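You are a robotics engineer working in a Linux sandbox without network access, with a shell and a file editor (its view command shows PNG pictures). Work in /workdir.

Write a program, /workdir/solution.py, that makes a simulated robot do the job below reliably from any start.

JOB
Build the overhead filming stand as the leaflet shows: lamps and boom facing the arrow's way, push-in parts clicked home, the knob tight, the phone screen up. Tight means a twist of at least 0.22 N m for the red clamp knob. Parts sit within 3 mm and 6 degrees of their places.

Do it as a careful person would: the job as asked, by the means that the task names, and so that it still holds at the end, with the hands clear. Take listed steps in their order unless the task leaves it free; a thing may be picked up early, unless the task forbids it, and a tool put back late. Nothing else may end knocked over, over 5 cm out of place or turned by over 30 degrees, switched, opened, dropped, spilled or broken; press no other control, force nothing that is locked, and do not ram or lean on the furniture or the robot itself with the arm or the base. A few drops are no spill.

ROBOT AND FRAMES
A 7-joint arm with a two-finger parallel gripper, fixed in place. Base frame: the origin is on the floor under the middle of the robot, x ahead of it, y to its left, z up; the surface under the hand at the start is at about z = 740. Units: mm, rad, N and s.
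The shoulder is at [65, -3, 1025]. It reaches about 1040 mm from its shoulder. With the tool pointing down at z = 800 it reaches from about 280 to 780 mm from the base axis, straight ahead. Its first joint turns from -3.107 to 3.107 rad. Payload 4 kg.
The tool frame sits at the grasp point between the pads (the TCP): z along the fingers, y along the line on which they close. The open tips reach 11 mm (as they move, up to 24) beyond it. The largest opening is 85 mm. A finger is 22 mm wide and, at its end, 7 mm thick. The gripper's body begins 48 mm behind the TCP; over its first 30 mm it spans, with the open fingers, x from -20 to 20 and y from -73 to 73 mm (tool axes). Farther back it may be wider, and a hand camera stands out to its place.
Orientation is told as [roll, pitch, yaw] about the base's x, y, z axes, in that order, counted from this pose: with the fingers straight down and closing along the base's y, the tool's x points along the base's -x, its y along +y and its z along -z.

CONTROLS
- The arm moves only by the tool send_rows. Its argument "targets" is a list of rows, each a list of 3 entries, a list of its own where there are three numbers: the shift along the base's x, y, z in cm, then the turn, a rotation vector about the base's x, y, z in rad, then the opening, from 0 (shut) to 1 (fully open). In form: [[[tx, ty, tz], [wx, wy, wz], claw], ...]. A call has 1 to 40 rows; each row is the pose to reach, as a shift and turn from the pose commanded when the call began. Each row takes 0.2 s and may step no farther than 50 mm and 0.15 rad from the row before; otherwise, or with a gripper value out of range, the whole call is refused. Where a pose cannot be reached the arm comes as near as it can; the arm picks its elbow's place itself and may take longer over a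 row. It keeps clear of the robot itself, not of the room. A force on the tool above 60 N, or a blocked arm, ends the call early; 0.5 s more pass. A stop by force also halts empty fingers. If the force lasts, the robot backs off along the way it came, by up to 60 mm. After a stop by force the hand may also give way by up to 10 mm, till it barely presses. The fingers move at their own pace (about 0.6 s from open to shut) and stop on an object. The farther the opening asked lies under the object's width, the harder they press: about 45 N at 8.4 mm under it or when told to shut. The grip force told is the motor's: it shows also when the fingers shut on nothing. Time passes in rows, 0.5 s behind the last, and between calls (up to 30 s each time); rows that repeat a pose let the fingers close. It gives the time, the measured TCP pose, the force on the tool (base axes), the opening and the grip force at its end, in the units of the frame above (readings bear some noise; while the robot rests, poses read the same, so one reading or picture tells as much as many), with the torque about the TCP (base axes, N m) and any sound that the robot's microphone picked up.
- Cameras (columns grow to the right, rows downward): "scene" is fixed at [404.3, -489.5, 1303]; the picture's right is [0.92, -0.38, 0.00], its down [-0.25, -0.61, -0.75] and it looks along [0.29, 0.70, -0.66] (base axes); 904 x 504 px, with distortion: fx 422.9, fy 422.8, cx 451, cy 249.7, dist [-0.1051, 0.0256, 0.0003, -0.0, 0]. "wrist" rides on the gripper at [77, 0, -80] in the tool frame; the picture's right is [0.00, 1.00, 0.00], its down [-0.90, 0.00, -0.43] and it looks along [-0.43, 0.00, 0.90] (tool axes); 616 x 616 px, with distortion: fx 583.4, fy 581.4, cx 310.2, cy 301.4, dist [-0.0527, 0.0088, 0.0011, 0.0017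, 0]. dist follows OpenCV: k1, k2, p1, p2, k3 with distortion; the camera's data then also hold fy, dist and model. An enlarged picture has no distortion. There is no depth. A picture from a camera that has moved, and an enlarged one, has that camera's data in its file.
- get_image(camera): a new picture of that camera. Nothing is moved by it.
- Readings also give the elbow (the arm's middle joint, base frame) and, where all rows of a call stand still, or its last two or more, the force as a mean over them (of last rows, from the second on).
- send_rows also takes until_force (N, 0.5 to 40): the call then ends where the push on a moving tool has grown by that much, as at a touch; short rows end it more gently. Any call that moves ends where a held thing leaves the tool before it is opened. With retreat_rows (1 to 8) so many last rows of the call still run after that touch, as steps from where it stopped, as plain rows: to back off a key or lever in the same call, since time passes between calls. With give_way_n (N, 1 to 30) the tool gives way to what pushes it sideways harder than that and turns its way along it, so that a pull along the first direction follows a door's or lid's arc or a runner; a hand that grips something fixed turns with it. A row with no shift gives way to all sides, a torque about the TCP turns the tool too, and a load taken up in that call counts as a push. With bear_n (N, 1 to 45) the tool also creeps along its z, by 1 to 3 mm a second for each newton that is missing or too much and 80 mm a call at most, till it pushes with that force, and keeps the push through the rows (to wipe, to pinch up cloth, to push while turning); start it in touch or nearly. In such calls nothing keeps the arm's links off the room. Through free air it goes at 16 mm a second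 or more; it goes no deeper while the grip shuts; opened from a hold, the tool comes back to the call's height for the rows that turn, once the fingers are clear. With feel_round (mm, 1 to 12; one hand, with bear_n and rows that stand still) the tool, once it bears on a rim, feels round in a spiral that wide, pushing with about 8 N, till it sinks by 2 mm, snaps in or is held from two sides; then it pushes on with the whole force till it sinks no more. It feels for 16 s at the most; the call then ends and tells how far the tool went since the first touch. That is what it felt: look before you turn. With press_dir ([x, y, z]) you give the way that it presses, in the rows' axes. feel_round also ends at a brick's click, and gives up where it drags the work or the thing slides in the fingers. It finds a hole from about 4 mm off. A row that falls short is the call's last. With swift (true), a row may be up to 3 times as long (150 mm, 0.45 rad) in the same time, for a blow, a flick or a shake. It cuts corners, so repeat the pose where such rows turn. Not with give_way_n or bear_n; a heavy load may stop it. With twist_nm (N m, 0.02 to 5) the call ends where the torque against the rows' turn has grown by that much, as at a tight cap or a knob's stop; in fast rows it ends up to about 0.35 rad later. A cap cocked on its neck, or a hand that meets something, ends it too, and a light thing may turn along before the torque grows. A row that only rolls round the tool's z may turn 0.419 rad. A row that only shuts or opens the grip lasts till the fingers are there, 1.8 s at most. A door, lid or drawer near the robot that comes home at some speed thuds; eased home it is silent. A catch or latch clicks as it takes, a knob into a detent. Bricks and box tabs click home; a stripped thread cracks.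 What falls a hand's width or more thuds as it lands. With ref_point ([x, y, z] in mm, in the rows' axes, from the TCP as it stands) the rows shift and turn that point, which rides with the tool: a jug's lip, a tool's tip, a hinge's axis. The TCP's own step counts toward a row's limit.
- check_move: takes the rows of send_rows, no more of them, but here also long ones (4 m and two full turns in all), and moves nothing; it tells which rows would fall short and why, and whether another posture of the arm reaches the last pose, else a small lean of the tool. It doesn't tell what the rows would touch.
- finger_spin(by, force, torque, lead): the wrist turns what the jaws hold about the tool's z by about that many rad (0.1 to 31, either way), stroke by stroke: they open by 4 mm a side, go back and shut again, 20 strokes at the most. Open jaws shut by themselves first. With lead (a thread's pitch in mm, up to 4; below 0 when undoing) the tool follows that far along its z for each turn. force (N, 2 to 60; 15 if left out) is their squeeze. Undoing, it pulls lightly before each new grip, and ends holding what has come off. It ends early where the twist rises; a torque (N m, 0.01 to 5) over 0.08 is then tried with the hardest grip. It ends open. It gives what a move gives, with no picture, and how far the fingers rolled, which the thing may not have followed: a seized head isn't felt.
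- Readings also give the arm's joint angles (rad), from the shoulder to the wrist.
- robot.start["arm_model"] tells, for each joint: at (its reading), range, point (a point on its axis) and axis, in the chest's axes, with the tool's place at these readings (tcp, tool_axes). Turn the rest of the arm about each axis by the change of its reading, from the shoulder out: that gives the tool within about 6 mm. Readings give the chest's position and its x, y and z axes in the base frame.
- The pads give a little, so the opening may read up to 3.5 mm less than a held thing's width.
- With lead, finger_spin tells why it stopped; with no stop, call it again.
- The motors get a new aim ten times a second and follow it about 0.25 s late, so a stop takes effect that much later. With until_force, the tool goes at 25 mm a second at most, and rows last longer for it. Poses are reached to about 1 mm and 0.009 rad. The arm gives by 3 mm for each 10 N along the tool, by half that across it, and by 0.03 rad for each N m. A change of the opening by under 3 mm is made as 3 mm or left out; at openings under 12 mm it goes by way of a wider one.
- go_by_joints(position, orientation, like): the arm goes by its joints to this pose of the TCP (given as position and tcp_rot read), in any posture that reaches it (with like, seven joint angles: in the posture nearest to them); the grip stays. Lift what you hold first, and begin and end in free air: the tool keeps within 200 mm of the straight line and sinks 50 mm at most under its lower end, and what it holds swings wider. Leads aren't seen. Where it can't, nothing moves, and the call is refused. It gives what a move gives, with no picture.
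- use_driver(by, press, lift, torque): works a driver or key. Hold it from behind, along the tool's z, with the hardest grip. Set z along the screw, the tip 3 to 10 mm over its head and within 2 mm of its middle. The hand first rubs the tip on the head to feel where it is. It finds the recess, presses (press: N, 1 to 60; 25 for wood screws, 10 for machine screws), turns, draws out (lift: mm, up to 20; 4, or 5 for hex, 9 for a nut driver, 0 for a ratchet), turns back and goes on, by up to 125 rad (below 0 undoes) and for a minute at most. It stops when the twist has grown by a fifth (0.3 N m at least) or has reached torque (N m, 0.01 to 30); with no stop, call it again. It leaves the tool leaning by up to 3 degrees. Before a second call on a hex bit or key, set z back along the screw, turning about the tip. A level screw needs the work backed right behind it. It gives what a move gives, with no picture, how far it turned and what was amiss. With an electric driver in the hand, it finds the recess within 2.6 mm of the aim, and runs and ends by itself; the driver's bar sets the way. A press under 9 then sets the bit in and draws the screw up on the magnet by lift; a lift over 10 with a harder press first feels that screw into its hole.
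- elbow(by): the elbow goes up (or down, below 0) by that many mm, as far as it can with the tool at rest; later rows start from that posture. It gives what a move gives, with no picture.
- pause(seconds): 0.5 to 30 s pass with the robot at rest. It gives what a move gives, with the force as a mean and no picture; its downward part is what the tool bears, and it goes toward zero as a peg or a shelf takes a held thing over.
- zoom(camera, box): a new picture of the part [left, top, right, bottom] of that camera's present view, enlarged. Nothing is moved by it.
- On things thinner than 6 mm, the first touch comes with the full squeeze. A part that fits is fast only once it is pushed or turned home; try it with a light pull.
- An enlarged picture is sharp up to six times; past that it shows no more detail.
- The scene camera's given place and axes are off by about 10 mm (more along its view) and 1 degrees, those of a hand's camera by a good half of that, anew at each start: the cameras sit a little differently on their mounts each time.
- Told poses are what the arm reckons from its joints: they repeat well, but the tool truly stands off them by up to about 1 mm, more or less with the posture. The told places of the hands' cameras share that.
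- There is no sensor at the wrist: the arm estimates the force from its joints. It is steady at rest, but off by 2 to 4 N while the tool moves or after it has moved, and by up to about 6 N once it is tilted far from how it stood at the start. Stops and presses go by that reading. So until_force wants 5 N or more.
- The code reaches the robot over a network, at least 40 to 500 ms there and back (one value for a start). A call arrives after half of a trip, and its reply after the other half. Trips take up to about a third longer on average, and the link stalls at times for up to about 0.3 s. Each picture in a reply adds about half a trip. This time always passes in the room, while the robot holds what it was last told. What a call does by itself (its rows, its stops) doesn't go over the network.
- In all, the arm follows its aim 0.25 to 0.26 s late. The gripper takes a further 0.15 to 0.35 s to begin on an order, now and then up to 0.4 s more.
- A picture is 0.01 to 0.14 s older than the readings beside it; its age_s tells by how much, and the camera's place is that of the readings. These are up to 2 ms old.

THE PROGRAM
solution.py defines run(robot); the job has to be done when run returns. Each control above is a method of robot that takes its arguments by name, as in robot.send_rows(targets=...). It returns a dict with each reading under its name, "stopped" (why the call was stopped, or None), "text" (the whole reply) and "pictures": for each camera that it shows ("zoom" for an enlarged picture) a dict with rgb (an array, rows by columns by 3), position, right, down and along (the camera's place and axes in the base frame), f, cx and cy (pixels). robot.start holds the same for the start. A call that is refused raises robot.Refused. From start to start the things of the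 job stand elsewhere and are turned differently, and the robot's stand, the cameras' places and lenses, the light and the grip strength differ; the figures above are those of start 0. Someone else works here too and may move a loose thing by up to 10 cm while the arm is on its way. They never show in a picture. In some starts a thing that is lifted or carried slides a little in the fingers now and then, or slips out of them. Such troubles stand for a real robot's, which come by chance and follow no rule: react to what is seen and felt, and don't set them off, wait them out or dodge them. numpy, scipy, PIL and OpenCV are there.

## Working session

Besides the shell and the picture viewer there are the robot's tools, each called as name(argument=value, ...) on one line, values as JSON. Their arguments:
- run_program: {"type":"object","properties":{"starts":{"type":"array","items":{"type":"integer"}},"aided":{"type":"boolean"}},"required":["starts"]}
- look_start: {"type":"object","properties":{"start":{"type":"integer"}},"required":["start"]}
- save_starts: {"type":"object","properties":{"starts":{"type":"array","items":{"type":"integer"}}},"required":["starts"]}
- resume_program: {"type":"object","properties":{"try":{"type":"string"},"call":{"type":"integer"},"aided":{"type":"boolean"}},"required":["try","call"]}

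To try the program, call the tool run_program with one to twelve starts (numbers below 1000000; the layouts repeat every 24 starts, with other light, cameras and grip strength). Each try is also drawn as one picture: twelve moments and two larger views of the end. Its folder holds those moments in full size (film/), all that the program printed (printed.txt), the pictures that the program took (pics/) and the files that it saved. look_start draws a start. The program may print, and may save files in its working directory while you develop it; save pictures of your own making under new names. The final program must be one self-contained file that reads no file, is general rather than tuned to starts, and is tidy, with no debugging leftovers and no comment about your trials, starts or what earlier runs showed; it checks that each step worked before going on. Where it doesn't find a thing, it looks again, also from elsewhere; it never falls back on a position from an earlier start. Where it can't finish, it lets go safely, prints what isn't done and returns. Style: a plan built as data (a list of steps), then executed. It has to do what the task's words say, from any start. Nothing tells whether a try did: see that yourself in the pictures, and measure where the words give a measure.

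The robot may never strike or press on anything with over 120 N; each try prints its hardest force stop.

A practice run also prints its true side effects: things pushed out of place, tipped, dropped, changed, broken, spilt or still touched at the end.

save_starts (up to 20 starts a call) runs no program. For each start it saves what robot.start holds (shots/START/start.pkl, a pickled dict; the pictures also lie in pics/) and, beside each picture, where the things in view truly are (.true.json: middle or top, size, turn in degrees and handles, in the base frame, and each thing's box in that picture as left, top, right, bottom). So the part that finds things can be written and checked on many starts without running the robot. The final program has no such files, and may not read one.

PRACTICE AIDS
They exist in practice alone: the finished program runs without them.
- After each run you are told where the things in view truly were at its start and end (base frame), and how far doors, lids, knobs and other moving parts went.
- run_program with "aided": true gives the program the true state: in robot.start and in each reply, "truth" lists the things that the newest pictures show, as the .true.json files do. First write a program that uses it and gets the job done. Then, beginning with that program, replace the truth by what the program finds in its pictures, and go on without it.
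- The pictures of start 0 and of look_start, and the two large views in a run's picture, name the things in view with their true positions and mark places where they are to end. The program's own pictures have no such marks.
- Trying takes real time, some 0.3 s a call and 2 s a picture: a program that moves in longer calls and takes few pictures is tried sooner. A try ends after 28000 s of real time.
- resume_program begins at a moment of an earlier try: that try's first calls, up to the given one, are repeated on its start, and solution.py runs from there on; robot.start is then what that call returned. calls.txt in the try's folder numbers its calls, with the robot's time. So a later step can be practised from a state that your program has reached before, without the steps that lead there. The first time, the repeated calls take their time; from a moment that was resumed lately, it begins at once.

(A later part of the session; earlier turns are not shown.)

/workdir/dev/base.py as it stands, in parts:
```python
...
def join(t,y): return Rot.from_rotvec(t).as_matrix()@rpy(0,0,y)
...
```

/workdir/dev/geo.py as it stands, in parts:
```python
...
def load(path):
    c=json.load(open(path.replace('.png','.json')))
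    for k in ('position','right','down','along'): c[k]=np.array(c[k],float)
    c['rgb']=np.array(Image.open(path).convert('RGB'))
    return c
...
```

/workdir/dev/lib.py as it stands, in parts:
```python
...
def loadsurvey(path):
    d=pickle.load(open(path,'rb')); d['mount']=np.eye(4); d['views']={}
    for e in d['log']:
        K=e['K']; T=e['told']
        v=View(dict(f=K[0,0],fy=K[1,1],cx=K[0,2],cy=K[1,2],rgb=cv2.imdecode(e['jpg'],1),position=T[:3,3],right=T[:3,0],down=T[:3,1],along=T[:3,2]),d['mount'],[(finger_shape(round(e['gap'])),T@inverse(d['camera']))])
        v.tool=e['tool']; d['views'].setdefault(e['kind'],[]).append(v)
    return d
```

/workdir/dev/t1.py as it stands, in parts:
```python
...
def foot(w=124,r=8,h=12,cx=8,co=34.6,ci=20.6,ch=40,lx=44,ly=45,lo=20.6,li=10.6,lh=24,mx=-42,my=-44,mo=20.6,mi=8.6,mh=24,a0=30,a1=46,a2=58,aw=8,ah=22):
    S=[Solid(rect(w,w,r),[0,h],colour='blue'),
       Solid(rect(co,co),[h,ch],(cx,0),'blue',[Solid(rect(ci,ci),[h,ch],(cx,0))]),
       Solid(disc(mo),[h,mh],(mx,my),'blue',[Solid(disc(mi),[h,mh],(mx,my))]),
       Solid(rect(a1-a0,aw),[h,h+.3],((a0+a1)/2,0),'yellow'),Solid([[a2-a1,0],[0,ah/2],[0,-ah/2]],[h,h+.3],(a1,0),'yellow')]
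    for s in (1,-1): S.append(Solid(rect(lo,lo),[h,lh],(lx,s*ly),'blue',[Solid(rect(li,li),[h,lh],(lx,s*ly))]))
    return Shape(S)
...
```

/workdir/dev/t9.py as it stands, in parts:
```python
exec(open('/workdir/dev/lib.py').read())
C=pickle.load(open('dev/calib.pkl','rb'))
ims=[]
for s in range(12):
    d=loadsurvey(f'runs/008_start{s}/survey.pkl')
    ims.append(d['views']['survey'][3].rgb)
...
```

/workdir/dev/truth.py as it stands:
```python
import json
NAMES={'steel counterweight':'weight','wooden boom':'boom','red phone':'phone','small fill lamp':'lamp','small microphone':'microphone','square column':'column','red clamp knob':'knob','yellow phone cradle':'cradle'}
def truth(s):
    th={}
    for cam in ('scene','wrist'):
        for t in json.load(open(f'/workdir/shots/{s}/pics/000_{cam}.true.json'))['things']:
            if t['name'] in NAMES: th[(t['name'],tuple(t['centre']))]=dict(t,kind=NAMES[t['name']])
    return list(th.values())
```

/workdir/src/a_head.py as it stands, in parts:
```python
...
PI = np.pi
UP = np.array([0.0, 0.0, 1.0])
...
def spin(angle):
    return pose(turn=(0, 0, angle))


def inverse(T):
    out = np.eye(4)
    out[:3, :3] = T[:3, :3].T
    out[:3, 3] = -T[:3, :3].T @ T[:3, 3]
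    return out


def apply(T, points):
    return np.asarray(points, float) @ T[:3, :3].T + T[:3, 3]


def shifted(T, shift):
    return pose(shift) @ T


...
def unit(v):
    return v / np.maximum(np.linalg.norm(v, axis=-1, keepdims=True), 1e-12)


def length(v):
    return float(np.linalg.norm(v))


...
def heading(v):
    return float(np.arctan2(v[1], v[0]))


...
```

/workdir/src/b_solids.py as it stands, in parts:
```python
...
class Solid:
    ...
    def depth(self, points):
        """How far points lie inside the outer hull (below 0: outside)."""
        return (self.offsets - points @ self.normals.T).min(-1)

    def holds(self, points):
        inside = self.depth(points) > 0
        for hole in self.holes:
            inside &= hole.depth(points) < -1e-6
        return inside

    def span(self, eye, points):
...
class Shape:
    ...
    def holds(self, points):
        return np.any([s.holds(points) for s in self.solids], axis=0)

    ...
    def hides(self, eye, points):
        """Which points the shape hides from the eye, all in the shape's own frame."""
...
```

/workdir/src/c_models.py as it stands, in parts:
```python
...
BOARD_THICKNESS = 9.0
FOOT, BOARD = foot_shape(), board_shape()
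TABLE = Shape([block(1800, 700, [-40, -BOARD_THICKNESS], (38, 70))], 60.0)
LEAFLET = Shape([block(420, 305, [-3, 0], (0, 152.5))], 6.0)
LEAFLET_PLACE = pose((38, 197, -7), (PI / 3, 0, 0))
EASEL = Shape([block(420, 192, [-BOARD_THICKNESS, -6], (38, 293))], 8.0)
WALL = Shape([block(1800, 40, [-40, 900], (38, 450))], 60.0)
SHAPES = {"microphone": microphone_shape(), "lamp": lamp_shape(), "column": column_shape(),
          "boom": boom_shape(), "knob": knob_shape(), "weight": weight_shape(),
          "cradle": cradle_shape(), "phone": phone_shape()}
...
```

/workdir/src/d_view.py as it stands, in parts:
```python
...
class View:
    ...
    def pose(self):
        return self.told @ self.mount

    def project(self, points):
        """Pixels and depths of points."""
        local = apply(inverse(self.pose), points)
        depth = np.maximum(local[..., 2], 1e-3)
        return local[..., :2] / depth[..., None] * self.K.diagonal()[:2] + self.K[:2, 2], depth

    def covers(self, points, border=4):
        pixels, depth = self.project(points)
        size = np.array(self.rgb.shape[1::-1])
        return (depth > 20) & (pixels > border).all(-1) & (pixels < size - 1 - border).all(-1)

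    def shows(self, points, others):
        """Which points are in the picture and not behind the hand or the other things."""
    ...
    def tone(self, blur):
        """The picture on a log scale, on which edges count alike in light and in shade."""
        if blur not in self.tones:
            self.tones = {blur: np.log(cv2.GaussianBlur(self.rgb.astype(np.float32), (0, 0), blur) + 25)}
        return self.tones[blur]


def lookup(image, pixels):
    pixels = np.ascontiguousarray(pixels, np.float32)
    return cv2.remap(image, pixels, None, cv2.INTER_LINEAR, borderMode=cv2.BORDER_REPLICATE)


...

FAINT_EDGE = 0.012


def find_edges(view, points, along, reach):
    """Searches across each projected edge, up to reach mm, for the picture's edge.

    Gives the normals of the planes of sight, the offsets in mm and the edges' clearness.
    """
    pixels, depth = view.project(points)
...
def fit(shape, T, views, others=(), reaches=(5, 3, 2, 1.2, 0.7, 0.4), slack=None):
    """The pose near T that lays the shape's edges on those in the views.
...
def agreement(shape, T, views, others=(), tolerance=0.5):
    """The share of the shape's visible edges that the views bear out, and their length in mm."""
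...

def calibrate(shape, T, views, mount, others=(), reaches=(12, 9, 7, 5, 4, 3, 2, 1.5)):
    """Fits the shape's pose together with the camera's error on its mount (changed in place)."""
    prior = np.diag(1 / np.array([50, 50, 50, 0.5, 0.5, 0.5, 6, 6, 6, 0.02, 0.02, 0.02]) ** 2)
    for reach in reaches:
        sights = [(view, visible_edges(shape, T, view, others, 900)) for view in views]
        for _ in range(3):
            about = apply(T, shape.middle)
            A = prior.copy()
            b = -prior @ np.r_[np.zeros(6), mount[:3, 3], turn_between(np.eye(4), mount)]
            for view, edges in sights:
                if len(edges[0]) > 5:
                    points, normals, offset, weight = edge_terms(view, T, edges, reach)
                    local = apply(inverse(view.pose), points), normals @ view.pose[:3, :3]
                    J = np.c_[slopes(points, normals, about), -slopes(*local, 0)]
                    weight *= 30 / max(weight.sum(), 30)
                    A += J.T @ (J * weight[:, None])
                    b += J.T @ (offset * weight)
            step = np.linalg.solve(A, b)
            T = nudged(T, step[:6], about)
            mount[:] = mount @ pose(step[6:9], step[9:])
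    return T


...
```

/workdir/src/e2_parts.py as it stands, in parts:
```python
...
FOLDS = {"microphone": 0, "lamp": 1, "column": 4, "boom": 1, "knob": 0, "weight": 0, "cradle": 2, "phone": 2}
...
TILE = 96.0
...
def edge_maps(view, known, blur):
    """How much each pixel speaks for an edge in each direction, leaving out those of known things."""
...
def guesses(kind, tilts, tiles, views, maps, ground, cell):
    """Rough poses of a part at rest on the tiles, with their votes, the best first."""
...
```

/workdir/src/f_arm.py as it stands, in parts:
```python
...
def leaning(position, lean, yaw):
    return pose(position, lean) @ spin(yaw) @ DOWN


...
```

```bash
cd /workdir; cat > dev/t10.py <<'EOF'
exec(open('/workdir/dev/lib.py').read()); exec(open('/workdir/dev/truth.py').read())
import time
C=pickle.load(open('dev/calib.pkl','rb'))
def apart(kind,A,B):
    sh=SHAPES[kind]; 
    return length(apply(A,sh.middle)-apply(B,sh.middle))>12
def tones(shape,T,views,others):
    out={}
    for v in views:
        eye=apply(inverse(T),v.pose[:3,3])
        ok=((unit(eye-shape.skin)*shape.skin_normals).sum(1)>0.3)&(shape.skin_colours!='')
        P=shape.skin[ok]+.1*shape.skin_normals[ok]; c=shape.skin_colours[ok]
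        seen=~shape.hides(eye,P)&v.shows(apply(T,P),others)
        if not seen.any(): continue
        t=lookup(v.tone(.8),v.project(apply(T,P[seen]))[0][None])[0]
        for k in set(c[seen]): out.setdefault(k,[]).append(t[c[seen]==k])
    return {k:np.vstack(x) for k,x in out.items()}
stats={}
for s in map(int,sys.argv[1:]):
    d=loadsurvey(f'runs/008_start{s}/survey.pkl'); F,m,L=C[s]; d['mount'][:]=m
    V=d['views']['survey']
    known=[(FOOT,F),(BOARD,F),(LEAFLET,L)]
    t=time.time()
    maps={b:[edge_maps(v,known,b) for v in V] for b in (5,9)}
    print('start',s)
    def ground(P):
        q=apply(inverse(F),P); return F[2,3]-9*~((abs(q[:,0]-38)<350)&(abs(q[:,1]-20)<130))
    tiles=[apply(F,(x,y,0)) for x in np.arange(-400,420,TILE*.99) for y in np.arange(-260,260,TILE*.99)]
    for kind in SHAPES:
        t=time.time(); big=kind in('boom','cradle','phone'); sh=SHAPES[kind]
        G=guesses(kind,[0],tiles,V,maps[9 if big else 5],ground,8 if big else 4)
        top=[]
        for sc,T in G:
            if all(apart(kind,T,U) for _,U in top): top.append((sc,T))
            if len(top)>=4: break
        tr=[x for x in truth(s) if x['kind']==kind]
        out=[]
        for sc,T in top:
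            W=[v for v in V if v.covers(apply(T,sh.corners)).any()]
            T=fit(sh,T,W,known[2:],reaches=(8,5,3,2,1.2,.8)[not big:])
            a,n=agreement(sh,T,W,known[2:]); good=any(length(apply(T,sh.middle)[:2]-x['centre'][:2])<5 for x in tr)
            out.append('%.2f/%.2f/%4.0f/%2.0f%s'%(sc,a,n,np.degrees(np.arccos(T[2,2])),'*' if good else ' '))
            if good and kind!='lamp':
                for k,x in tones(sh,T,W,known[2:]).items(): stats.setdefault((kind,k),[]).append(np.median(np.c_[x[:,0]-x[:,1],x[:,1]-x[:,2],x[:,1]],0))
            if good and kind=='lamp':
                a,b=[tones(sh,U,W,known[2:]) for U in (T,T@spin(PI))]
                yl=lambda o:(np.median(o['yellow'][:,1]-o['yellow'][:,2]) if 'yellow' in o else .3)
                for k,x in max((a,b),key=yl).items(): stats.setdefault((kind,k),[]).append(np.median(np.c_[x[:,0]-x[:,1],x[:,1]-x[:,2],x[:,1]],0))
        print('  %-10s %.1fs '%(kind,time.time()-t),' '.join(out),[x['tilt'] for x in tr])
for k,x in stats.items(): print(k,np.min(x,0),np.max(x,0))
EOF
export OMP_NUM_THREADS=1 OPENBLAS_NUM_THREADS=1; python3 dev/t10.py 0 1 2 3 4 5 > /tmp/a.txt & python3 dev/t10.py 6 7 8 9 10 11 > /tmp/b.txt; wait; cat /tmp/a.txt /tmp/b.txt
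```

```text
start 0
  microphone 0.3s  0.70/0.57/ 527/ 0* 0.31/0.23/ 510/ 8  0.30/0.21/ 326/ 7  0.30/0.73/  57/13  [0]
  lamp       0.9s  1.25/0.60/ 786/ 2* 0.43/0.26/ 703/ 2  0.40/0.30/ 623/ 3  0.40/0.25/ 759/ 3  [0]
  column     0.6s  0.57/0.55/1640/ 0* 0.22/0.13/ 814/ 1  0.18/0.16/ 986/ 3  0.18/0.14/ 942/ 0  [0]
  boom       1.1s  1.01/0.80/3366/ 2* 0.84/0.80/3368/ 2* 0.57/0.50/3676/ 2  0.55/0.57/3608/ 2  [0]
  knob       0.7s  1.90/0.63/1412/ 0* 1.77/0.43/1578/ 8  0.91/0.48/ 546/10  0.51/0.14/1559/20  [0]
  weight     0.3s  2.60/0.75/1070/ 1* 2.20/0.41/ 961/ 7  1.20/0.65/ 427/ 7* 0.79/0.27/ 974/16  [0, 0]
  cradle     1.0s  1.37/0.60/4111/ 2* 0.63/0.20/4081/12  0.60/0.21/3953/ 3  0.51/0.18/4147/ 9  [0]
  phone      0.6s  1.12/0.66/2988/ 2* 0.69/0.28/3279/37  0.67/0.29/2627/27  0.65/0.30/3580/16  [0]
start 1
  microphone 0.3s  0.94/0.60/ 593/ 0* 0.75/0.28/ 646/ 2  0.56/0.29/ 668/ 2  0.40/0.25/ 769/ 3  [0]
  lamp       0.9s  1.59/0.57/1017/ 1* 1.35/0.60/1011/ 1* 1.25/0.57/1017/ 1* 1.22/0.60/1011/ 1* [0, 0]
  column     0.5s  0.94/0.69/1851/ 0* 0.23/0.15/ 867/ 6  0.19/0.18/1545/ 2  0.18/0.15/ 862/ 4  [0]
  boom       1.0s  1.19/0.83/3628/ 1* 0.67/0.61/3742/ 2  0.64/0.54/4029/ 2  0.63/0.61/3471/ 2  [0]
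  knob       0.5s  1.84/0.68/1579/ 1* 1.43/0.43/1368/ 7  1.28/0.47/ 886/ 1  0.42/0.15/1673/13  [0]
  weight     0.3s  2.28/0.85/ 910/ 2* 2.17/0.47/1071/10  1.76/0.72/ 618/ 1* 0.73/0.26/ 985/17  [0, 0]
  cradle     0.8s  1.25/0.69/4768/ 4* 0.46/0.16/4360/ 7  0.43/0.21/4693/ 9  0.36/0.16/4048/ 5  [2]
  phone      0.5s  1.24/0.72/3213/ 0* 0.80/0.23/3534/11  0.71/0.34/3952/18  0.63/0.00/   0/ 0  [0]
start 2
  microphone 0.2s  1.71/0.68/ 807/ 0* 0.50/0.27/ 653/ 3  0.33/0.66/  58/13  0.29/0.17/ 161/11  [0]
  lamp       0.8s  1.73/0.66/ 878/ 1* 1.36/0.68/1166/ 1* 0.45/0.25/ 958/ 7  0.41/0.25/ 742/ 3  [0, 0]
  column     0.4s  0.19/0.16/ 796/ 1  0.18/0.14/1327/ 2  0.18/0.19/ 913/ 6  0.15/0.26/ 622/ 8  [36]
  boom       1.0s  1.16/0.79/3455/ 1* 0.64/0.59/3427/ 1  0.63/0.56/3387/ 1  0.61/0.36/3237/22  [0]
  knob       0.5s  1.71/0.45/1550/ 6  1.53/0.70/1048/ 2* 1.45/0.45/1276/ 8  0.37/0.18/1121/12  [0]
  weight     0.3s  2.49/0.83/1033/ 0* 2.13/0.83/ 848/ 1* 1.60/0.39/ 782/ 8  0.53/0.21/ 727/23  [0, 0]
  cradle     0.7s  1.56/0.68/4837/ 4* 0.50/0.22/4973/ 9  0.47/0.37/4949/ 4  0.35/0.21/3726/13  [3]
  phone      0.5s  1.21/0.75/3118/ 0* 0.79/0.21/3944/13  0.75/0.20/3074/35  0.64/0.24/3401/12  [0]
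start 3
  microphone 0.3s  1.09/0.57/ 711/ 1* 0.63/0.27/ 930/ 5  0.41/0.16/ 530/ 5  0.33/0.17/ 261/22  [0]
  lamp       1.0s  1.72/0.56/1180/ 1* 1.32/0.63/1256/ 1* 0.51/0.19/1144/ 5  0.43/0.26/ 607/ 4  [0, 0]
  column     0.6s  0.46/0.54/1202/ 0* 0.23/0.38/1276/ 1* 0.20/0.18/ 783/ 8  0.20/0.13/ 939/ 6  [0]
  boom       1.2s  0.98/0.80/3383/ 1* 0.59/0.55/3433/ 1  0.59/0.51/3581/ 1  0.57/0.58/3331/ 1  [0]
  knob       0.6s  1.73/0.42/1530/ 6  1.55/0.44/1575/31  1.17/0.60/ 873/ 4* 0.42/0.17/1408/30  [0]
  weight     0.4s  2.41/0.81/ 985/ 2* 2.30/0.67/1043/23* 1.51/0.34/ 641/15  0.78/0.27/ 909/18  [0, 25]
  cradle     0.9s  1.63/0.61/5162/ 2* 0.58/0.22/4503/11  0.46/0.23/3159/ 4  0.43/0.20/4701/ 5  [0]
  phone      0.7s  1.28/0.66/3343/ 2* 1.05/0.25/4424/ 8  0.88/0.20/4431/14  0.76/0.40/3873/ 8  [0]
start 4
  microphone 0.3s  0.76/0.53/ 530/ 0* 0.62/0.28/ 826/ 4  0.37/0.15/ 350/ 3  0.34/0.28/ 132/28  [0]
  lamp       1.2s  1.95/0.59/1073/ 1* 0.96/0.52/1019/ 1* 0.68/0.52/1019/ 1* 0.40/0.21/ 910/ 3  [0, 0]
  column     0.6s  0.44/0.53/1133/ 1* 0.22/0.14/ 707/12  0.18/0.24/1160/ 1  0.15/0.18/ 774/ 3  [0]
  boom       1.3s  1.22/0.75/4425/ 1* 0.78/0.54/4180/ 1  0.73/0.45/4439/ 1  0.72/0.57/3832/ 1  [0]
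  knob       0.5s  1.86/0.44/1449/ 5  1.64/0.63/1341/ 3* 1.53/0.45/1649/ 5  0.30/0.00/   0/ 0  [0]
  weight     0.4s  2.58/0.68/1025/ 7* 2.36/0.76/1062/ 1* 1.93/0.35/ 990/11  0.41/0.23/ 988/ 9  [0, 0]
  cradle     0.9s  1.13/0.58/4274/ 2* 0.47/0.31/4242/ 2  0.42/0.20/3910/ 7  0.31/0.20/3840/12  [0]
  phone      0.5s  1.22/0.56/3316/ 3* 0.69/0.27/3708/12  0.60/0.00/   0/ 0  0.60/0.41/3311/ 3  [0]
start 5
  microphone 0.4s  0.71/0.57/ 420/ 0* 0.62/0.26/ 730/ 3  0.60/0.32/ 824/ 2  0.57/0.27/ 690/ 6  [0]
  lamp       1.2s  1.59/0.67/1274/ 1* 1.43/0.55/1127/ 3* 1.01/0.49/1117/ 2* 0.41/0.26/ 761/ 4  [0, 0]
  column     0.6s  0.89/0.65/1687/ 0* 0.20/0.13/1300/ 1  0.19/0.17/ 815/ 5  0.19/0.18/ 861/ 1  [0]
  boom       1.3s  1.28/0.75/3927/ 1* 0.81/0.57/3974/ 1  0.68/0.55/3913/ 1  0.65/0.51/3589/ 1  [0]
  knob       0.5s  1.70/0.43/1589/ 8  1.31/0.48/ 887/ 2  1.30/0.60/ 806/ 4* 0.46/0.17/1672/21  [0]
  weight     0.3s  2.50/0.80/1069/ 2* 1.82/0.68/ 617/ 1* 1.42/0.36/ 546/ 8  0.78/0.25/ 989/12  [0, 0]
  cradle     0.9s  1.41/0.66/4810/ 5* 0.38/0.20/5625/ 9  0.37/0.16/4057/ 6  0.37/0.20/3816/12  [4]
  phone      0.6s  1.17/0.69/3198/ 0* 0.70/0.28/4619/11  0.69/0.23/4077/ 6  0.58/0.00/   0/ 0  [0]
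('microphone', np.str_('dark')) [ 0.006 -0.088  4.234] [ 0.057 -0.034  4.424]
('microphone', np.str_('steel')) [0.104 0.123 4.72 ] [0.157 0.154 4.973]
('lamp', np.str_('dark')) [ 0.032 -0.047  3.917] [0.091 0.012 4.136]
('lamp', np.str_('white')) [ 0.018 -0.035  5.043] [0.076 0.01  5.495]
('column', np.str_('dark')) [ 0.004 -0.042  4.191] [0.07  0.002 4.475]
('column', np.str_('steel')) [0.098 0.119 4.739] [0.15  0.172 5.033]
('boom', np.str_('brown')) [0.244 0.204 4.575] [0.303 0.268 4.797]
('knob', np.str_('red')) [ 0.611 -0.02   4.566] [0.752 0.07  4.82 ]
('weight', np.str_('grey')) [-0.017 -0.113  5.039] [0.043 0.02  5.48 ]
('cradle', np.str_('yellow')) [0.147 0.682 5.252] [0.209 0.777 5.467]
('phone', np.str_('glass')) [-0.03  -0.114  4.313] [ 0.016 -0.073  4.525]
('phone', np.str_('red')) [0.479 0.005 4.364] [0.535 0.053 4.63 ]
('lamp', np.str_('yellow')) [0.054 0.113 4.819] [0.172 0.595 5.289]
start 6
  microphone 0.4s  1.07/0.61/ 657/ 1* 0.79/0.61/ 656/ 1* 0.52/0.29/ 645/ 2  0.45/0.24/ 609/ 2  [0]
  lamp       0.9s  1.47/0.70/ 828/ 1* 1.37/0.60/1112/ 1* 0.40/0.26/ 687/ 3  0.40/0.23/ 274/ 8  [0, 0]
  column     0.6s  0.64/0.63/1822/ 0* 0.22/0.13/ 699/ 8  0.21/0.23/1773/ 1  0.20/0.17/ 574/ 5  [0]
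  boom       1.2s  1.07/0.78/4045/ 1* 0.68/0.30/4239/12* 0.65/0.53/3863/ 2  0.59/0.50/4000/ 1  [0]
  knob       0.7s  1.89/0.70/1601/ 0* 1.65/0.45/1594/28  1.46/0.44/1353/ 9  0.41/0.16/1526/22  [0]
  weight     0.4s  2.42/0.80/1067/21* 2.36/0.52/1068/ 7  2.18/0.85/ 876/ 0* 0.59/0.20/1066/19  [22, 0]
  cradle     0.9s  1.32/0.69/4370/16* 0.50/0.35/4529/15  0.43/0.29/2861/ 6  0.38/0.28/2625/15  [16]
  phone      0.6s  1.20/0.77/3265/ 0* 0.77/0.23/3626/ 1  0.59/0.32/3516/18  0.59/0.23/3633/22  [0]
start 7
  microphone 0.3s  1.25/0.56/ 769/ 0* 0.38/0.21/ 645/ 4  0.37/0.26/ 733/ 7  0.36/0.14/ 378/11  [0]
  lamp       0.9s  1.58/0.61/1305/ 1* 1.48/0.65/ 956/ 1* 1.46/0.61/1305/ 1* 0.47/0.25/ 801/ 4  [0, 0]
  column     0.5s  0.56/0.60/1636/ 0* 0.24/0.14/ 751/ 1  0.19/0.15/ 804/ 5  0.18/0.19/1225/ 1  [0]
  boom       1.0s  0.96/0.78/3336/ 1* 0.58/0.55/3286/ 1  0.58/0.50/3526/ 1  0.57/0.54/3374/ 1  [0]
  knob       0.5s  1.88/0.45/1390/ 7  1.61/0.43/1463/10  1.11/0.63/ 795/ 5* 0.43/0.16/1323/23  [0]
  weight     0.3s  2.68/0.62/1015/ 3* 2.45/0.79/ 996/ 1* 1.40/0.36/ 539/ 9  0.75/0.28/ 849/17  [0, 0]
  cradle     0.7s  1.34/0.64/4075/ 2* 0.38/0.27/2270/16  0.36/0.19/3654/10  0.34/0.19/4391/10  [0]
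  phone      0.5s  1.24/0.66/3192/ 2* 0.74/0.37/3887/ 8  0.68/0.20/3206/18  0.64/0.34/3081/ 9  [0]
start 8
  microphone 0.2s  0.84/0.56/ 411/ 0* 0.68/0.57/ 409/ 0* 0.46/0.29/ 712/ 8  0.28/0.53/  40/19  [0]
  lamp       0.8s  1.55/0.59/ 942/ 2* 1.31/0.55/ 894/ 0* 0.96/0.59/ 942/ 2* 0.48/0.23/ 868/ 5  [0, 0]
  column     0.5s  0.70/0.58/1406/ 0* 0.22/0.15/ 668/ 5  0.19/0.21/ 837/ 3  0.13/0.14/ 765/ 7  [0]
  boom       1.0s  0.87/0.79/2979/ 1* 0.53/0.59/2925/ 1  0.49/0.49/3214/ 1  0.49/0.52/3132/ 1  [0]
  knob       0.5s  1.98/0.64/1587/ 1* 1.80/0.44/1619/ 8  1.71/0.45/1383/11  0.30/0.00/   0/ 0  [0]
  weight     0.3s  2.51/0.47/1072/ 8  2.47/0.80/1058/ 3* 2.34/0.81/ 971/ 2* 0.66/0.29/ 750/19  [0, 0]
  cradle     0.8s  1.57/0.59/4590/ 2* 0.44/0.21/4834/10  0.42/0.18/3747/10  0.35/0.16/2909/ 9  [0]
  phone      0.6s  1.12/0.68/3302/ 1* 0.71/0.22/3616/18  0.64/0.20/4126/ 6  0.62/0.38/3247/ 9  [0]
start 9
  microphone 0.3s  0.79/0.58/ 462/ 0* 0.49/0.57/ 459/ 0* 0.33/0.18/ 413/ 4  0.32/0.24/ 256/ 8  [0]
  lamp       0.9s  0.45/0.23/ 858/ 3  0.38/0.34/ 617/ 3  0.36/0.26/ 591/ 6  0.35/0.18/1300/ 3  [87, 87]
  column     0.5s  0.75/0.60/1661/ 0* 0.20/0.16/ 599/ 7  0.20/0.14/ 876/ 6  0.16/0.14/1010/ 3  [0]
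  boom       0.9s  0.91/0.80/3128/ 1* 0.53/0.55/3204/ 1  0.52/0.58/3075/ 1  0.52/0.51/3271/ 1  [0]
  knob       0.5s  1.72/0.59/1449/24* 1.56/0.46/1020/ 4  1.40/0.42/1379/ 9  0.55/0.15/1421/ 6  [26]
  weight     0.3s  2.26/0.80/ 937/ 2* 2.17/0.65/ 758/ 2* 2.10/0.39/ 967/ 8  0.77/0.21/ 891/ 4  [0, 0]
  cradle     0.6s  1.19/0.62/3951/ 2* 0.33/0.20/3825/13  0.32/0.21/2904/ 6  0.31/0.51/ 690/ 4  [0]
  phone      0.6s  1.20/0.66/3137/ 2* 0.68/0.39/3659/ 9  0.62/0.26/3312/10  0.60/0.40/2971/ 6  [0]
start 10
  microphone 0.3s  1.20/0.36/ 850/ 3  0.53/0.52/ 427/ 1* 0.29/0.24/ 559/ 3  0.27/0.21/ 246/14  [0]
  lamp       0.9s  1.88/0.60/1328/ 1* 1.01/0.54/1076/ 1* 0.42/0.24/ 705/ 6  0.40/0.24/ 894/ 1  [0, 0]
  column     0.5s  0.62/0.61/1284/ 0* 0.32/0.17/1764/ 1  0.25/0.27/1238/ 2  0.21/0.20/ 807/ 6  [0]
  boom       1.1s  1.20/0.77/3960/ 2* 0.74/0.58/3928/ 2  0.69/0.57/3793/ 2  0.65/0.52/3969/ 2  [0]
  knob       0.5s  1.70/0.65/1592/ 0* 1.54/0.45/1304/19  0.85/0.49/ 756/ 7  0.36/0.13/1129/21  [0]
  weight     0.3s  2.30/0.49/1075/ 7  2.04/0.61/ 838/ 8* 1.17/0.69/ 526/ 3* 0.54/0.21/ 903/25  [15, 0]
  cradle     0.8s  1.89/0.62/5346/ 3* 0.49/0.19/4502/ 7  0.48/0.20/4678/10  0.31/0.20/4726/ 4  [2]
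  phone      0.6s  1.19/0.59/3305/ 3* 0.79/0.35/4290/ 2  0.77/0.17/4411/ 8  0.58/0.19/3998/ 8  [0]
start 11
  microphone 0.4s  0.86/0.30/ 845/ 3  0.84/0.53/ 537/ 0* 0.64/0.31/ 675/ 2  0.31/0.20/ 622/ 3  [0]
  lamp       1.1s  1.81/0.66/1544/ 1* 1.37/0.57/1095/ 1* 0.43/0.23/ 752/ 3  0.35/0.29/ 538/ 8  [0, 0]
  column     0.5s  0.91/0.64/1817/ 0* 0.16/0.14/ 800/ 3  0.16/0.17/ 669/ 9  0.14/0.24/ 644/ 8  [0]
  boom       0.9s  0.94/0.79/3114/ 1* 0.63/0.59/3109/ 1  0.58/0.55/3289/ 1  0.57/0.54/3202/ 1  [0]
  knob       0.4s  1.65/0.43/1548/ 8  1.64/0.40/1439/ 8  1.25/0.63/ 867/ 1* 0.31/0.00/   0/ 0  [0]
  weight     0.3s  2.66/0.80/1052/ 1* 2.42/0.70/1031/ 5* 1.62/0.35/ 634/ 9  0.41/0.00/   0/ 0  [0, 0]
  cradle     0.7s  1.53/0.63/4768/ 2* 0.37/0.15/3391/ 4  0.37/0.16/3435/ 5  0.37/0.22/3403/10  [2]
  phone      0.5s  1.18/0.70/3159/ 1* 0.71/0.22/3606/ 7  0.63/0.25/2880/ 7  0.60/0.27/2921/ 9  [0]
('microphone', np.str_('steel')) [0.079 0.058 4.641] [0.158 0.144 4.881]
('microphone', np.str_('dark')) [ 0.002 -0.095  4.273] [ 0.059 -0.061  4.392]
('lamp', np.str_('dark')) [ 0.019 -0.037  3.913] [0.082 0.013 4.101]
('lamp', np.str_('white')) [ 0.018 -0.049  5.017] [ 0.071 -0.004  5.409]
('lamp', np.str_('yellow')) [0.067 0.098 4.884] [0.175 0.589 5.13 ]
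('column', np.str_('steel')) [0.084 0.073 4.731] [0.147 0.125 4.97 ]
('column', np.str_('dark')) [-0.002 -0.062  4.236] [ 0.06  -0.028  4.468]
('boom', np.str_('brown')) [0.243 0.186 4.638] [0.309 0.237 4.902]
('knob', np.str_('red')) [ 0.599 -0.046  4.485] [0.783 0.028 4.804]
('weight', np.str_('grey')) [-0.023 -0.131  5.132] [ 0.043 -0.02   5.525]
('cradle', np.str_('yellow')) [0.121 0.652 5.348] [0.18  0.714 5.508]
('phone', np.str_('glass')) [-0.038 -0.127  4.408] [ 0.02  -0.103  4.489]
('phone', np.str_('red')) [ 0.459 -0.004  4.45 ] [0.534 0.016 4.585]
```

```bash
cd /workdir
git init -q 2>/dev/null; cat > .gitignore <<'EOF'
runs/
shots/
pics/
start0/
EOF
mv src/e2_parts.py src/e_search2.py
python3 - <<'EOF'
import re
p='/workdir/src/b_solids.py'; s=open(p).read()
s+='''

def clearance(shape, T, others, most=25.0):
    """About the least distance from the shape to the other things, up to most (below 0: overlap)."""
    for other, U in others:
        if length(apply(T, shape.middle) - apply(U, other.middle)) < shape.radius + other.radius + most:
            for a, b, relative in ((shape, other, inverse(U) @ T), (other, shape, inverse(T) @ U)):
                points = within(apply(relative, a.points), b, max(most, 0))
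                for solid in b.solids if len(points) else ():
                    near = within(points, solid, max(most, 0))
                    most = min(most, -solid.depth(near).max()) if len(near) else most
    return most


def within(points, box, margin):
    return points[((points > box.low - margin) & (points < box.high + margin)).all(1)]
'''
open(p,'w').write(s)
p='/workdir/src/d_view.py'; s=open(p).read()
s=s.replace('''def calibrate(''','''def colouring(shape, T, views, others=()):
    """The share of the shape's visible faces that have their colours in the views."""
    good = total = 1e-6
    for view in views:
        eye, points = apply(inverse(T), view.pose[:3, 3]), shape.skin + 0.1 * shape.skin_normals
        facing = (unit(eye - points) * shape.skin_normals).sum(1)
        index = np.flatnonzero((facing > 0.25) & np.isin(shape.skin_colours, list(COLOURS)))
        index = index[~shape.hides(eye, points[index]) & view.shows(apply(T, points[index]), others)]
        if len(index):
            red, green, blue = lookup(view.tone(0.8), view.project(apply(T, points[index]))[0][None])[0].T
            tone = np.c_[red - green, green - blue, green]
            low, high = np.array([COLOURS[c] for c in shape.skin_colours[index]]).transpose(2, 0, 1)
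            good += facing[index] @ ((tone > low) & (tone < high)).all(1)
            total += facing[index].sum()
    return good / total


def calibrate(''')
s=s.replace('''FAINT_EDGE = 0.012
''','''FAINT_EDGE = 0.012
ANY = (-9, 9)
COLOURS = {  # ranges of red over green, green over blue, and green, on the log scale
    "red": ((0.3, 9), (-9, 0.25), ANY), "yellow": ((-0.1, 0.4), (0.3, 9), ANY),
    "brown": ((0.15, 0.5), (0.05, 0.5), ANY), "grey": ((-0.2, 0.22), (-9, 0.3), ANY),
    "white": ((-0.2, 0.22), (-9, 0.25), (4.5, 9)), "dark": (ANY, ANY, (0, 4.8)),
    "glass": ((-0.2, 0.2), ANY, ANY)}
''')
open(p,'w').write(s)
EOF
cat > src/g_bench.py <<'EOF'


# ---------------------------------------------------------------- what is on the bench

KIT = ("cradle", "boom", "phone", "knob", "weight", "weight", "lamp", "lamp", "column", "microphone")
RESTS = ([0], [PI / 2, PI], np.radians([12, 24, 36, 48, 60, 72, 81, 99]))
LEAST_MERIT = 0.42


@dataclass(eq=False)
class Part:
    kind: str
    pose: np.ndarray = None
    fitted: bool = False

    @property
    def shape(self):
        return SHAPES[self.kind]

    @property
    def middle(self):
        return apply(self.pose, self.shape.middle)


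def merit(shape, T, views, others, least_length):
    """How well the views bear out a pose: above LEAST_MERIT the thing is there."""
    share, seen = agreement(shape, T, views, others)
    return share * min(1.0, seen / least_length) * min(1.0, colouring(shape, T, views, others) / 0.7)


class Bench:
    """The foot, the leaflet and the parts, as last seen."""

    def __init__(self, foot):
        self.foot = foot
        self.leaflet = foot @ LEAFLET_PLACE
        self.parts = [Part(kind) for kind in KIT]

    def others(self, *but):
        return [(part.shape, part.pose) for part in self.parts if part.pose is not None and part not in but]

    def things(self, *but):
        return [(FOOT, self.foot), (BOARD, self.foot), (LEAFLET, self.leaflet), *self.others(*but)]

    def obstacles(self, *but):
        easel = self.leaflet @ inverse(LEAFLET_PLACE)
        return [*self.things(*but), (TABLE, self.foot), (WALL, self.foot), (EASEL, easel)]

    def ground(self, points):
        board = BOARD.solids[0]
        local = apply(inverse(self.foot), points)[:, :2]
        on_board = ((local > board.low[:2]) & (local < board.high[:2])).all(1)
        return self.foot[2, 3] - BOARD_THICKNESS * ~on_board

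    def fit_leaflet(self, views):
        self.leaflet = fit(LEAFLET, self.leaflet, views, self.others(), (25, 18, 12, 8, 5, 3, 2, 1),
                           (np.eye(3), (30, 30, 0.1, 0.0005, 0.0005, 0.1)))

    def refit(self, part, guess, views, reaches, slack=None):
        """A part's pose near a guess, and its merit. A lamp's front is told by its colour."""
        shape, others = part.shape, self.things(part)
        views = [view for view in views if view.covers(apply(guess, shape.corners)).any()]
        T = fit(shape, guess, views, others, reaches, slack)
        if part.kind == "lamp":
            T = max((T, T @ spin(PI)), key=lambda U: colouring(shape, U, views, others))
        return T, merit(shape, T, views, others, 3 * shape.radius * min(2, len(views) or 1))

    def search(self, views, rests=RESTS):
        """Looks in the views for the parts whose places are not known: upright first, then lying, then leaning."""
        ticks = np.arange(-1100, 1100, TILE)
        tiles = np.array([(x, y, self.foot[2, 3]) for x in ticks for y in ticks])
        tiles = tiles[(sum(view.covers(tiles, -60) for view in views) >= 2) & (self.inside(tiles, TABLE))]
        for tilts in rests:
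            maps = {}
            for part in (part for part in self.parts if part.pose is None):
                cell = 8 if part.shape.radius > 60 and part.kind != "column" or len(tilts) > 2 else 4
                if cell not in maps:
                    maps[cell] = [edge_maps(view, self.things(), cell + 1) for view in views]
                part.pose = self.best_fit(part, guesses(part.kind, tilts, tiles, views, maps[cell], self.ground, cell), views)

    def inside(self, points, shape):
        local = apply(inverse(self.foot), points)[:, :2]
        return ((local > shape.low[:2]) & (local < shape.high[:2])).all(1)

    def best_fit(self, part, rough, views, tries=8):
        """The best of the first few distinct and possible guesses once they are fitted, if it is good enough."""
        shape, tried, fits = part.shape, [], []
        for _, T in rough:
            marks = apply(T, [shape.middle, shape.middle + shape.high[2] * UP / 2])
            if len(fits) < tries and all(np.abs(marks - other).max() > 12 for other in tried):
                tried.append(marks)
                if clearance(shape, T, self.obstacles(part)[1:], 0) > -11 and \
                        all(length(marks[0] - apply(U, s.middle)) > 14 for s, U in self.others(part)):
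                    fits.append(self.refit(part, T, views, (8, 5, 3, 2, 1.2, 0.8)[int(shape.radius < 60):]))
        T, best = max(fits, key=lambda found: found[1], default=(None, 0))
        return T if best > LEAST_MERIT else None
EOF
cat > dev/t11.py <<'EOF'
exec(open('/workdir/dev/lib.py').read()); exec(open('/workdir/dev/truth.py').read())
import time
C=pickle.load(open('dev/calib.pkl','rb'))
for s in map(int,sys.argv[1:]):
    d=loadsurvey(f'runs/008_start{s}/survey.pkl'); F,m,L=C[s]; d['mount'][:]=m
    V=d['views']['survey']; b=Bench(F); b.leaflet=L
    t=time.time(); b.search(V,RESTS[:1]); log=[round(time.time()-t,1)]
    if any(p.pose is None for p in b.parts):
        V=V+d['views']['wide']
        for r in RESTS: t=time.time(); b.search(V,[r]); log.append((round(time.time()-t,1),sum(p.pose is None for p in b.parts)))
    print('start',s,log)
    for p in b.parts:
        if p.pose is None: print('   ',p.kind,'MISSING'); continue
        T,me=b.refit(p,p.pose,V,(1.2,.8))
        tr=min((x for x in truth(s) if x['kind']==p.kind),key=lambda x:length(p.middle-x['centre']))
        e=p.middle-tr['centre']; dy=(np.degrees(heading(p.pose[:3,0]))-tr['yaw']+180)%360-180; tl=np.degrees(np.arccos(p.pose[2,2]))
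        if FOLDS[p.kind]==0: dy=0
        elif FOLDS[p.kind]>1: n=360/FOLDS[p.kind]; dy=(dy+n/2)%n-n/2
        if length(e)>2.5 or abs(dy)>3 or abs(tl-tr['tilt'])>4 or me<.5: print('    %-10s merit %.2f err %s dyaw %.1f tilt %.1f (%d)'%(p.kind,me,e.round(1),dy,tl,tr['tilt']))
    pickle.dump([(p.kind,p.pose) for p in b.parts],open(f'dev/bench{s}.pkl','wb'))
EOF
export OMP_NUM_THREADS=1 OPENBLAS_NUM_THREADS=1; python3 dev/t11.py 0 1 2 3 4 5 > /tmp/a.txt 2>&1 & python3 dev/t11.py 6 7 8 9 10 11 > /tmp/b.txt 2>&1; wait; cat /tmp/a.txt /tmp/b.txt
```

```text
start 0 [14.1]
    boom       merit 0.79 err [-0.8 -0.8  2.5] dyaw 0.1 tilt 1.6 (0)
    weight     merit 0.66 err [-0.4 -1.   5.7] dyaw 0.0 tilt 6.6 (0)
    lamp       merit 0.53 err [ 120.8 -494.4   32.4] dyaw -169.6 tilt 63.2 (0)
    column     merit 0.55 err [-0.7 -0.3  2.5] dyaw 0.3 tilt 0.4 (0)
start 1 [15.3]
    phone      merit 0.99 err [158.2 269.5 -25. ] dyaw -84.1 tilt 20.5 (0)
    lamp       merit 0.59 err [ 0.6 -0.9  1.2] dyaw 179.4 tilt 1.4 (0)
start 2 [13.8, (2.3, 1), (8.9, 1), (23.5, 1)]
    column MISSING
start 3 [14.5, (6.1, 1), (3.6, 1), (3.8, 1)]
    boom       merit 0.48 err [ 0.9 46.2  0. ] dyaw -179.9 tilt 0.5 (0)
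    knob MISSING
start 4 [13.3]
    phone      merit 0.57 err [ 2.5 -2.8 -6.1] dyaw -0.1 tilt 2.5 (0)
    weight     merit 0.70 err [ 0.7 -0.   0.4] dyaw 0.0 tilt 6.8 (0)
start 5 [13.5]
    cradle     merit 0.66 err [-1.8 -1.9  0.6] dyaw -0.3 tilt 4.7 (4)
    boom       merit 0.77 err [-1.8 -2.5  0.2] dyaw -0.4 tilt 1.2 (0)
    phone      merit 0.59 err [-2.  -2.7 -4.3] dyaw -0.5 tilt 3.1 (0)
    lamp       merit 0.67 err [ 0.2 -2.4 -1.2] dyaw -0.3 tilt 0.6 (0)
    column     merit 0.65 err [-1.7 -1.9 -0.1] dyaw 0.2 tilt 0.1 (0)
    microphone merit 0.59 err [-2.2 -1.9 -0.2] dyaw 0.0 tilt 0.2 (0)
start 6 [15.3]
    phone      merit 0.62 err [-1.6 -1.1 -6.2] dyaw 0.4 tilt 3.3 (0)
start 7 [14.8]
    knob       merit 0.62 err [1.  1.  1.6] dyaw 0.0 tilt 5.4 (0)
start 8 [13.8]
    phone      merit 0.57 err [ 2.5 -1.  -6.7] dyaw -0.1 tilt 2.3 (0)
start 9 [14.5, (5.8, 0), (0.0, 0), (0.0, 0)]
    lamp       merit 0.31 err [ 265.7 -394.    58.1] dyaw 30.4 tilt 63.4 (87)
    lamp       merit 0.40 err [ 266.3 -406.9   59.6] dyaw 30.2 tilt 65.6 (87)
start 10 [14.8]
    boom       merit 0.76 err [-0.4 -0.1  2.5] dyaw -1.0 tilt 1.6 (0)
    phone      merit 0.59 err [-0.1 -2.7 -5.8] dyaw 0.2 tilt 2.7 (0)
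    weight     merit 0.63 err [-0.5  0.   0.2] dyaw 0.0 tilt 8.5 (15)
start 11 [13.3]
    phone      merit 0.58 err [ 2.7 -3.1 -5.9] dyaw -0.1 tilt 3.0 (0)
    knob       merit 0.63 err [ 0.7 -0.7  2.5] dyaw 0.0 tilt 1.4 (0)
    weight     merit 0.72 err [ 0.9 -1.1  1.1] dyaw 0.0 tilt 5.1 (0)
    lamp       merit 0.58 err [-0.  -1.4  1.8] dyaw 179.4 tilt 0.9 (0)
```

```bash
cd /workdir; ls src dev; git add -A >/dev/null 2>&1; git -c user.name=dev -c user.email=dev@x commit -qm "part search" ; python3 - <<'EOF'
p='/workdir/src/g_bench.py'; s=open(p).read()
i=s.index('    def search(self')
s=s[:i]+'''    def search(self, views, rests=RESTS):
        """Looks in the views for the parts whose places are not known: upright first, then lying, then leaning."""
        ticks = np.arange(-1100, 1100, TILE)
        tiles = np.array([(x, y, self.foot[2, 3]) for x in ticks for y in ticks])
        tiles = tiles[(sum(view.covers(tiles, -60) for view in views) >= 2) & self.over(tiles, TABLE)]
        for tilts in rests:
            maps = {}
            for part in (part for part in self.parts if part.pose is None):
                cell = 8 if part.kind in ("boom", "cradle", "phone") else 4 if len(tilts) < 3 else 6
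                if cell not in maps:
                    maps[cell] = [edge_maps(view, self.things(), cell + 1) for view in views]
                rough = guesses(part.kind, tilts, tiles, views, maps[cell], self.ground, cell)
                part.pose = self.best_fit(part, rough, views)

    def best_fit(self, part, rough, views, tries=8):
        """The best of the first few distinct guesses once they are fitted, if it is good enough."""
        shape, tried, fits = part.shape, [], []
        ends = np.array([[0, 0, 0], [0, 0, shape.high[2]], [shape.high[0] * (part.kind == "boom"), 0, 0]])
        for _, T in rough:
            if len(fits) < tries and all(np.abs(apply(T, ends) - other).max() > 10 for other in tried):
                tried.append(apply(T, ends))
                if self.possible(part, T, 12):
                    fits.append(self.refit(part, T, views, (8, 5, 3, 2, 1.2, 0.8)[int(shape.radius < 60):]))
        T, _ = max(fits, key=lambda found: found[1] * self.possible(part, found[0], 5), default=(None, 0))
        if T is None:
            return None
        fits = [self.refit(part, shifted(T, rise * UP), views, (3, 2, 1.2, 0.8)) for rise in (0, -5, 5, 9)]
        T, best = max(fits, key=lambda found: found[1] * self.possible(part, found[0], 5))
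        return T if best > LEAST_MERIT and self.possible(part, T, 5) else None

    def possible(self, part, T, slack):
        """Whether a part could rest at a pose: near the ground and not inside another thing."""
        corners, middle = apply(T, part.shape.corners), apply(T, part.shape.middle)
        return ((corners[:, 2] - self.ground(corners)).min() < 14 + slack
                and all(length(middle - apply(U, shape.middle)) > 12 for shape, U in self.others(part))
                and clearance(part.shape, T, self.obstacles(part), 0) > -slack)
'''
s=s.replace('''    def ground(self, points):
        board = BOARD.solids[0]
        local = apply(inverse(self.foot), points)[:, :2]
        on_board = ((local > board.low[:2]) & (local < board.high[:2])).all(1)
        return self.foot[2, 3] - BOARD_THICKNESS * ~on_board
''','''    def over(self, points, shape):
        local = apply(inverse(self.foot), points)[:, :2]
        return ((local > shape.low[:2]) & (local < shape.high[:2])).all(1)

    def ground(self, points):
        return self.foot[2, 3] - BOARD_THICKNESS * ~self.over(points, BOARD)
''')
open(p,'w').write(s)
p='/workdir/src/b_solids.py'; s=open(p).read()
s=s.replace('''        """How far points lie inside the outer hull (below 0: outside)."""
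        return (self.offsets - points @ self.normals.T).min(-1)

    def holds(self, points):
        inside = self.depth(points) > 0
        for hole in self.holes:
            inside &= hole.depth(points) < -1e-6
        return inside
''','''        """How far points lie inside the material (below 0: outside)."""
        depth = (self.offsets - points @ self.normals.T).min(-1)
        for hole in self.holes:
            depth = np.minimum(depth, (points @ hole.normals[:-2].T - hole.offsets[:-2]).max(-1))
        return depth
''').replace("np.any([s.holds(points) for s in self.solids], axis=0)","np.any([s.depth(points) > 0 for s in self.solids], axis=0)")
open(p,'w').write(s)
EOF
export OMP_NUM_THREADS=1 OPENBLAS_NUM_THREADS=1; python3 dev/t11.py 0 1 2 3 4 5 > /tmp/a.txt 2>&1 & python3 dev/t11.py 6 7 8 9 10 11 > /tmp/b.txt 2>&1; wait; cat /tmp/a.txt /tmp/b.txt
```

```text
dev:
a.png
b.png
base.py
bench0.pkl
bench1.pkl
bench10.pkl
bench11.pkl
bench2.pkl
bench3.pkl
bench4.pkl
bench5.pkl
bench6.pkl
bench7.pkl
bench8.pkl
bench9.pkl
build.py
c.png
calib.pkl
geo.py
kin.py
lib.py
m1.png
mont.py
t1.py
t10.py
t11.py
t2.py
t3.py
t4.py
t5.py
t6.py
t7.py
t8.py
t9.py
truth.py
x_survey.py

src:
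a_head.py
b_solids.py
c_models.py
d_view.py
e_search.py
e_search2.py
f_arm.py
g_bench.py
start 0 [24.0, (4.6, 1), (21.0, 0), (0.0, 0)]
    boom       merit 0.78 err [-0.8 -0.8  2.6] dyaw 0.1 tilt 1.6 (0)
    weight     merit 0.66 err [-0.4 -1.   5.7] dyaw 0.0 tilt 6.7 (0)
    lamp       merit 0.61 err [ 202.  -132.8  -32.4] dyaw -29.4 tilt 89.1 (0)
    column     merit 0.55 err [-0.7 -0.3  2.5] dyaw 0.3 tilt 0.4 (0)
start 1 [21.3]
    lamp       merit 0.59 err [ 0.2 -0.9  1.7] dyaw 179.7 tilt 1.4 (0)
start 2 [20.8, (3.0, 1), (10.5, 1), (64.3, 1)]
    knob       merit 0.71 err [ 0.  -0.  -0.2] dyaw 0.0 tilt 4.2 (0)
    column MISSING
start 3 [20.9, (7.9, 1), (4.8, 1), (6.5, 1)]
    boom       merit 0.48 err [ 0.9 46.1  0.1] dyaw -179.9 tilt 0.5 (0)
    knob MISSING
start 4 [19.4]
    weight     merit 0.70 err [ 0.7 -0.   0.4] dyaw 0.0 tilt 6.8 (0)
start 5 [20.8]
    cradle     merit 0.66 err [-1.8 -1.9  0.6] dyaw -0.3 tilt 4.7 (4)
    boom       merit 0.77 err [-1.9 -2.5  0.3] dyaw -0.4 tilt 1.2 (0)
    phone      merit 0.69 err [-2.2 -1.6 -0.5] dyaw -0.1 tilt 0.5 (0)
    lamp       merit 0.67 err [ 0.2 -2.4 -1.2] dyaw -0.3 tilt 0.6 (0)
    column     merit 0.65 err [-1.7 -1.9 -0.1] dyaw 0.2 tilt 0.1 (0)
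    microphone merit 0.59 err [-2.2 -1.9 -0.2] dyaw 0.0 tilt 0.2 (0)
start 6 [26.2]
start 7 [23.1]
    knob       merit 0.62 err [1.  1.  1.6] dyaw 0.0 tilt 5.4 (0)
start 8 [20.5]
start 9 [19.3, (7.7, 2), (42.6, 0), (0.0, 0)]
    lamp       merit 0.69 err [-0.8 -0.5  0.1] dyaw -13.2 tilt 86.2 (87)
start 10 [22.4]
    weight     merit 0.63 err [-0.2  0.1  0.3] dyaw 0.0 tilt 10.7 (15)
start 11 [20.3]
    knob       merit 0.62 err [ 0.7 -0.7  2.5] dyaw 0.0 tilt 1.5 (0)
    weight     merit 0.72 err [ 0.9 -1.1  1.1] dyaw 0.0 tilt 5.1 (0)
    lamp       merit 0.58 err [-0.1 -1.8  2.1] dyaw -0.2 tilt 0.9 (0)bash: git: command not found
```

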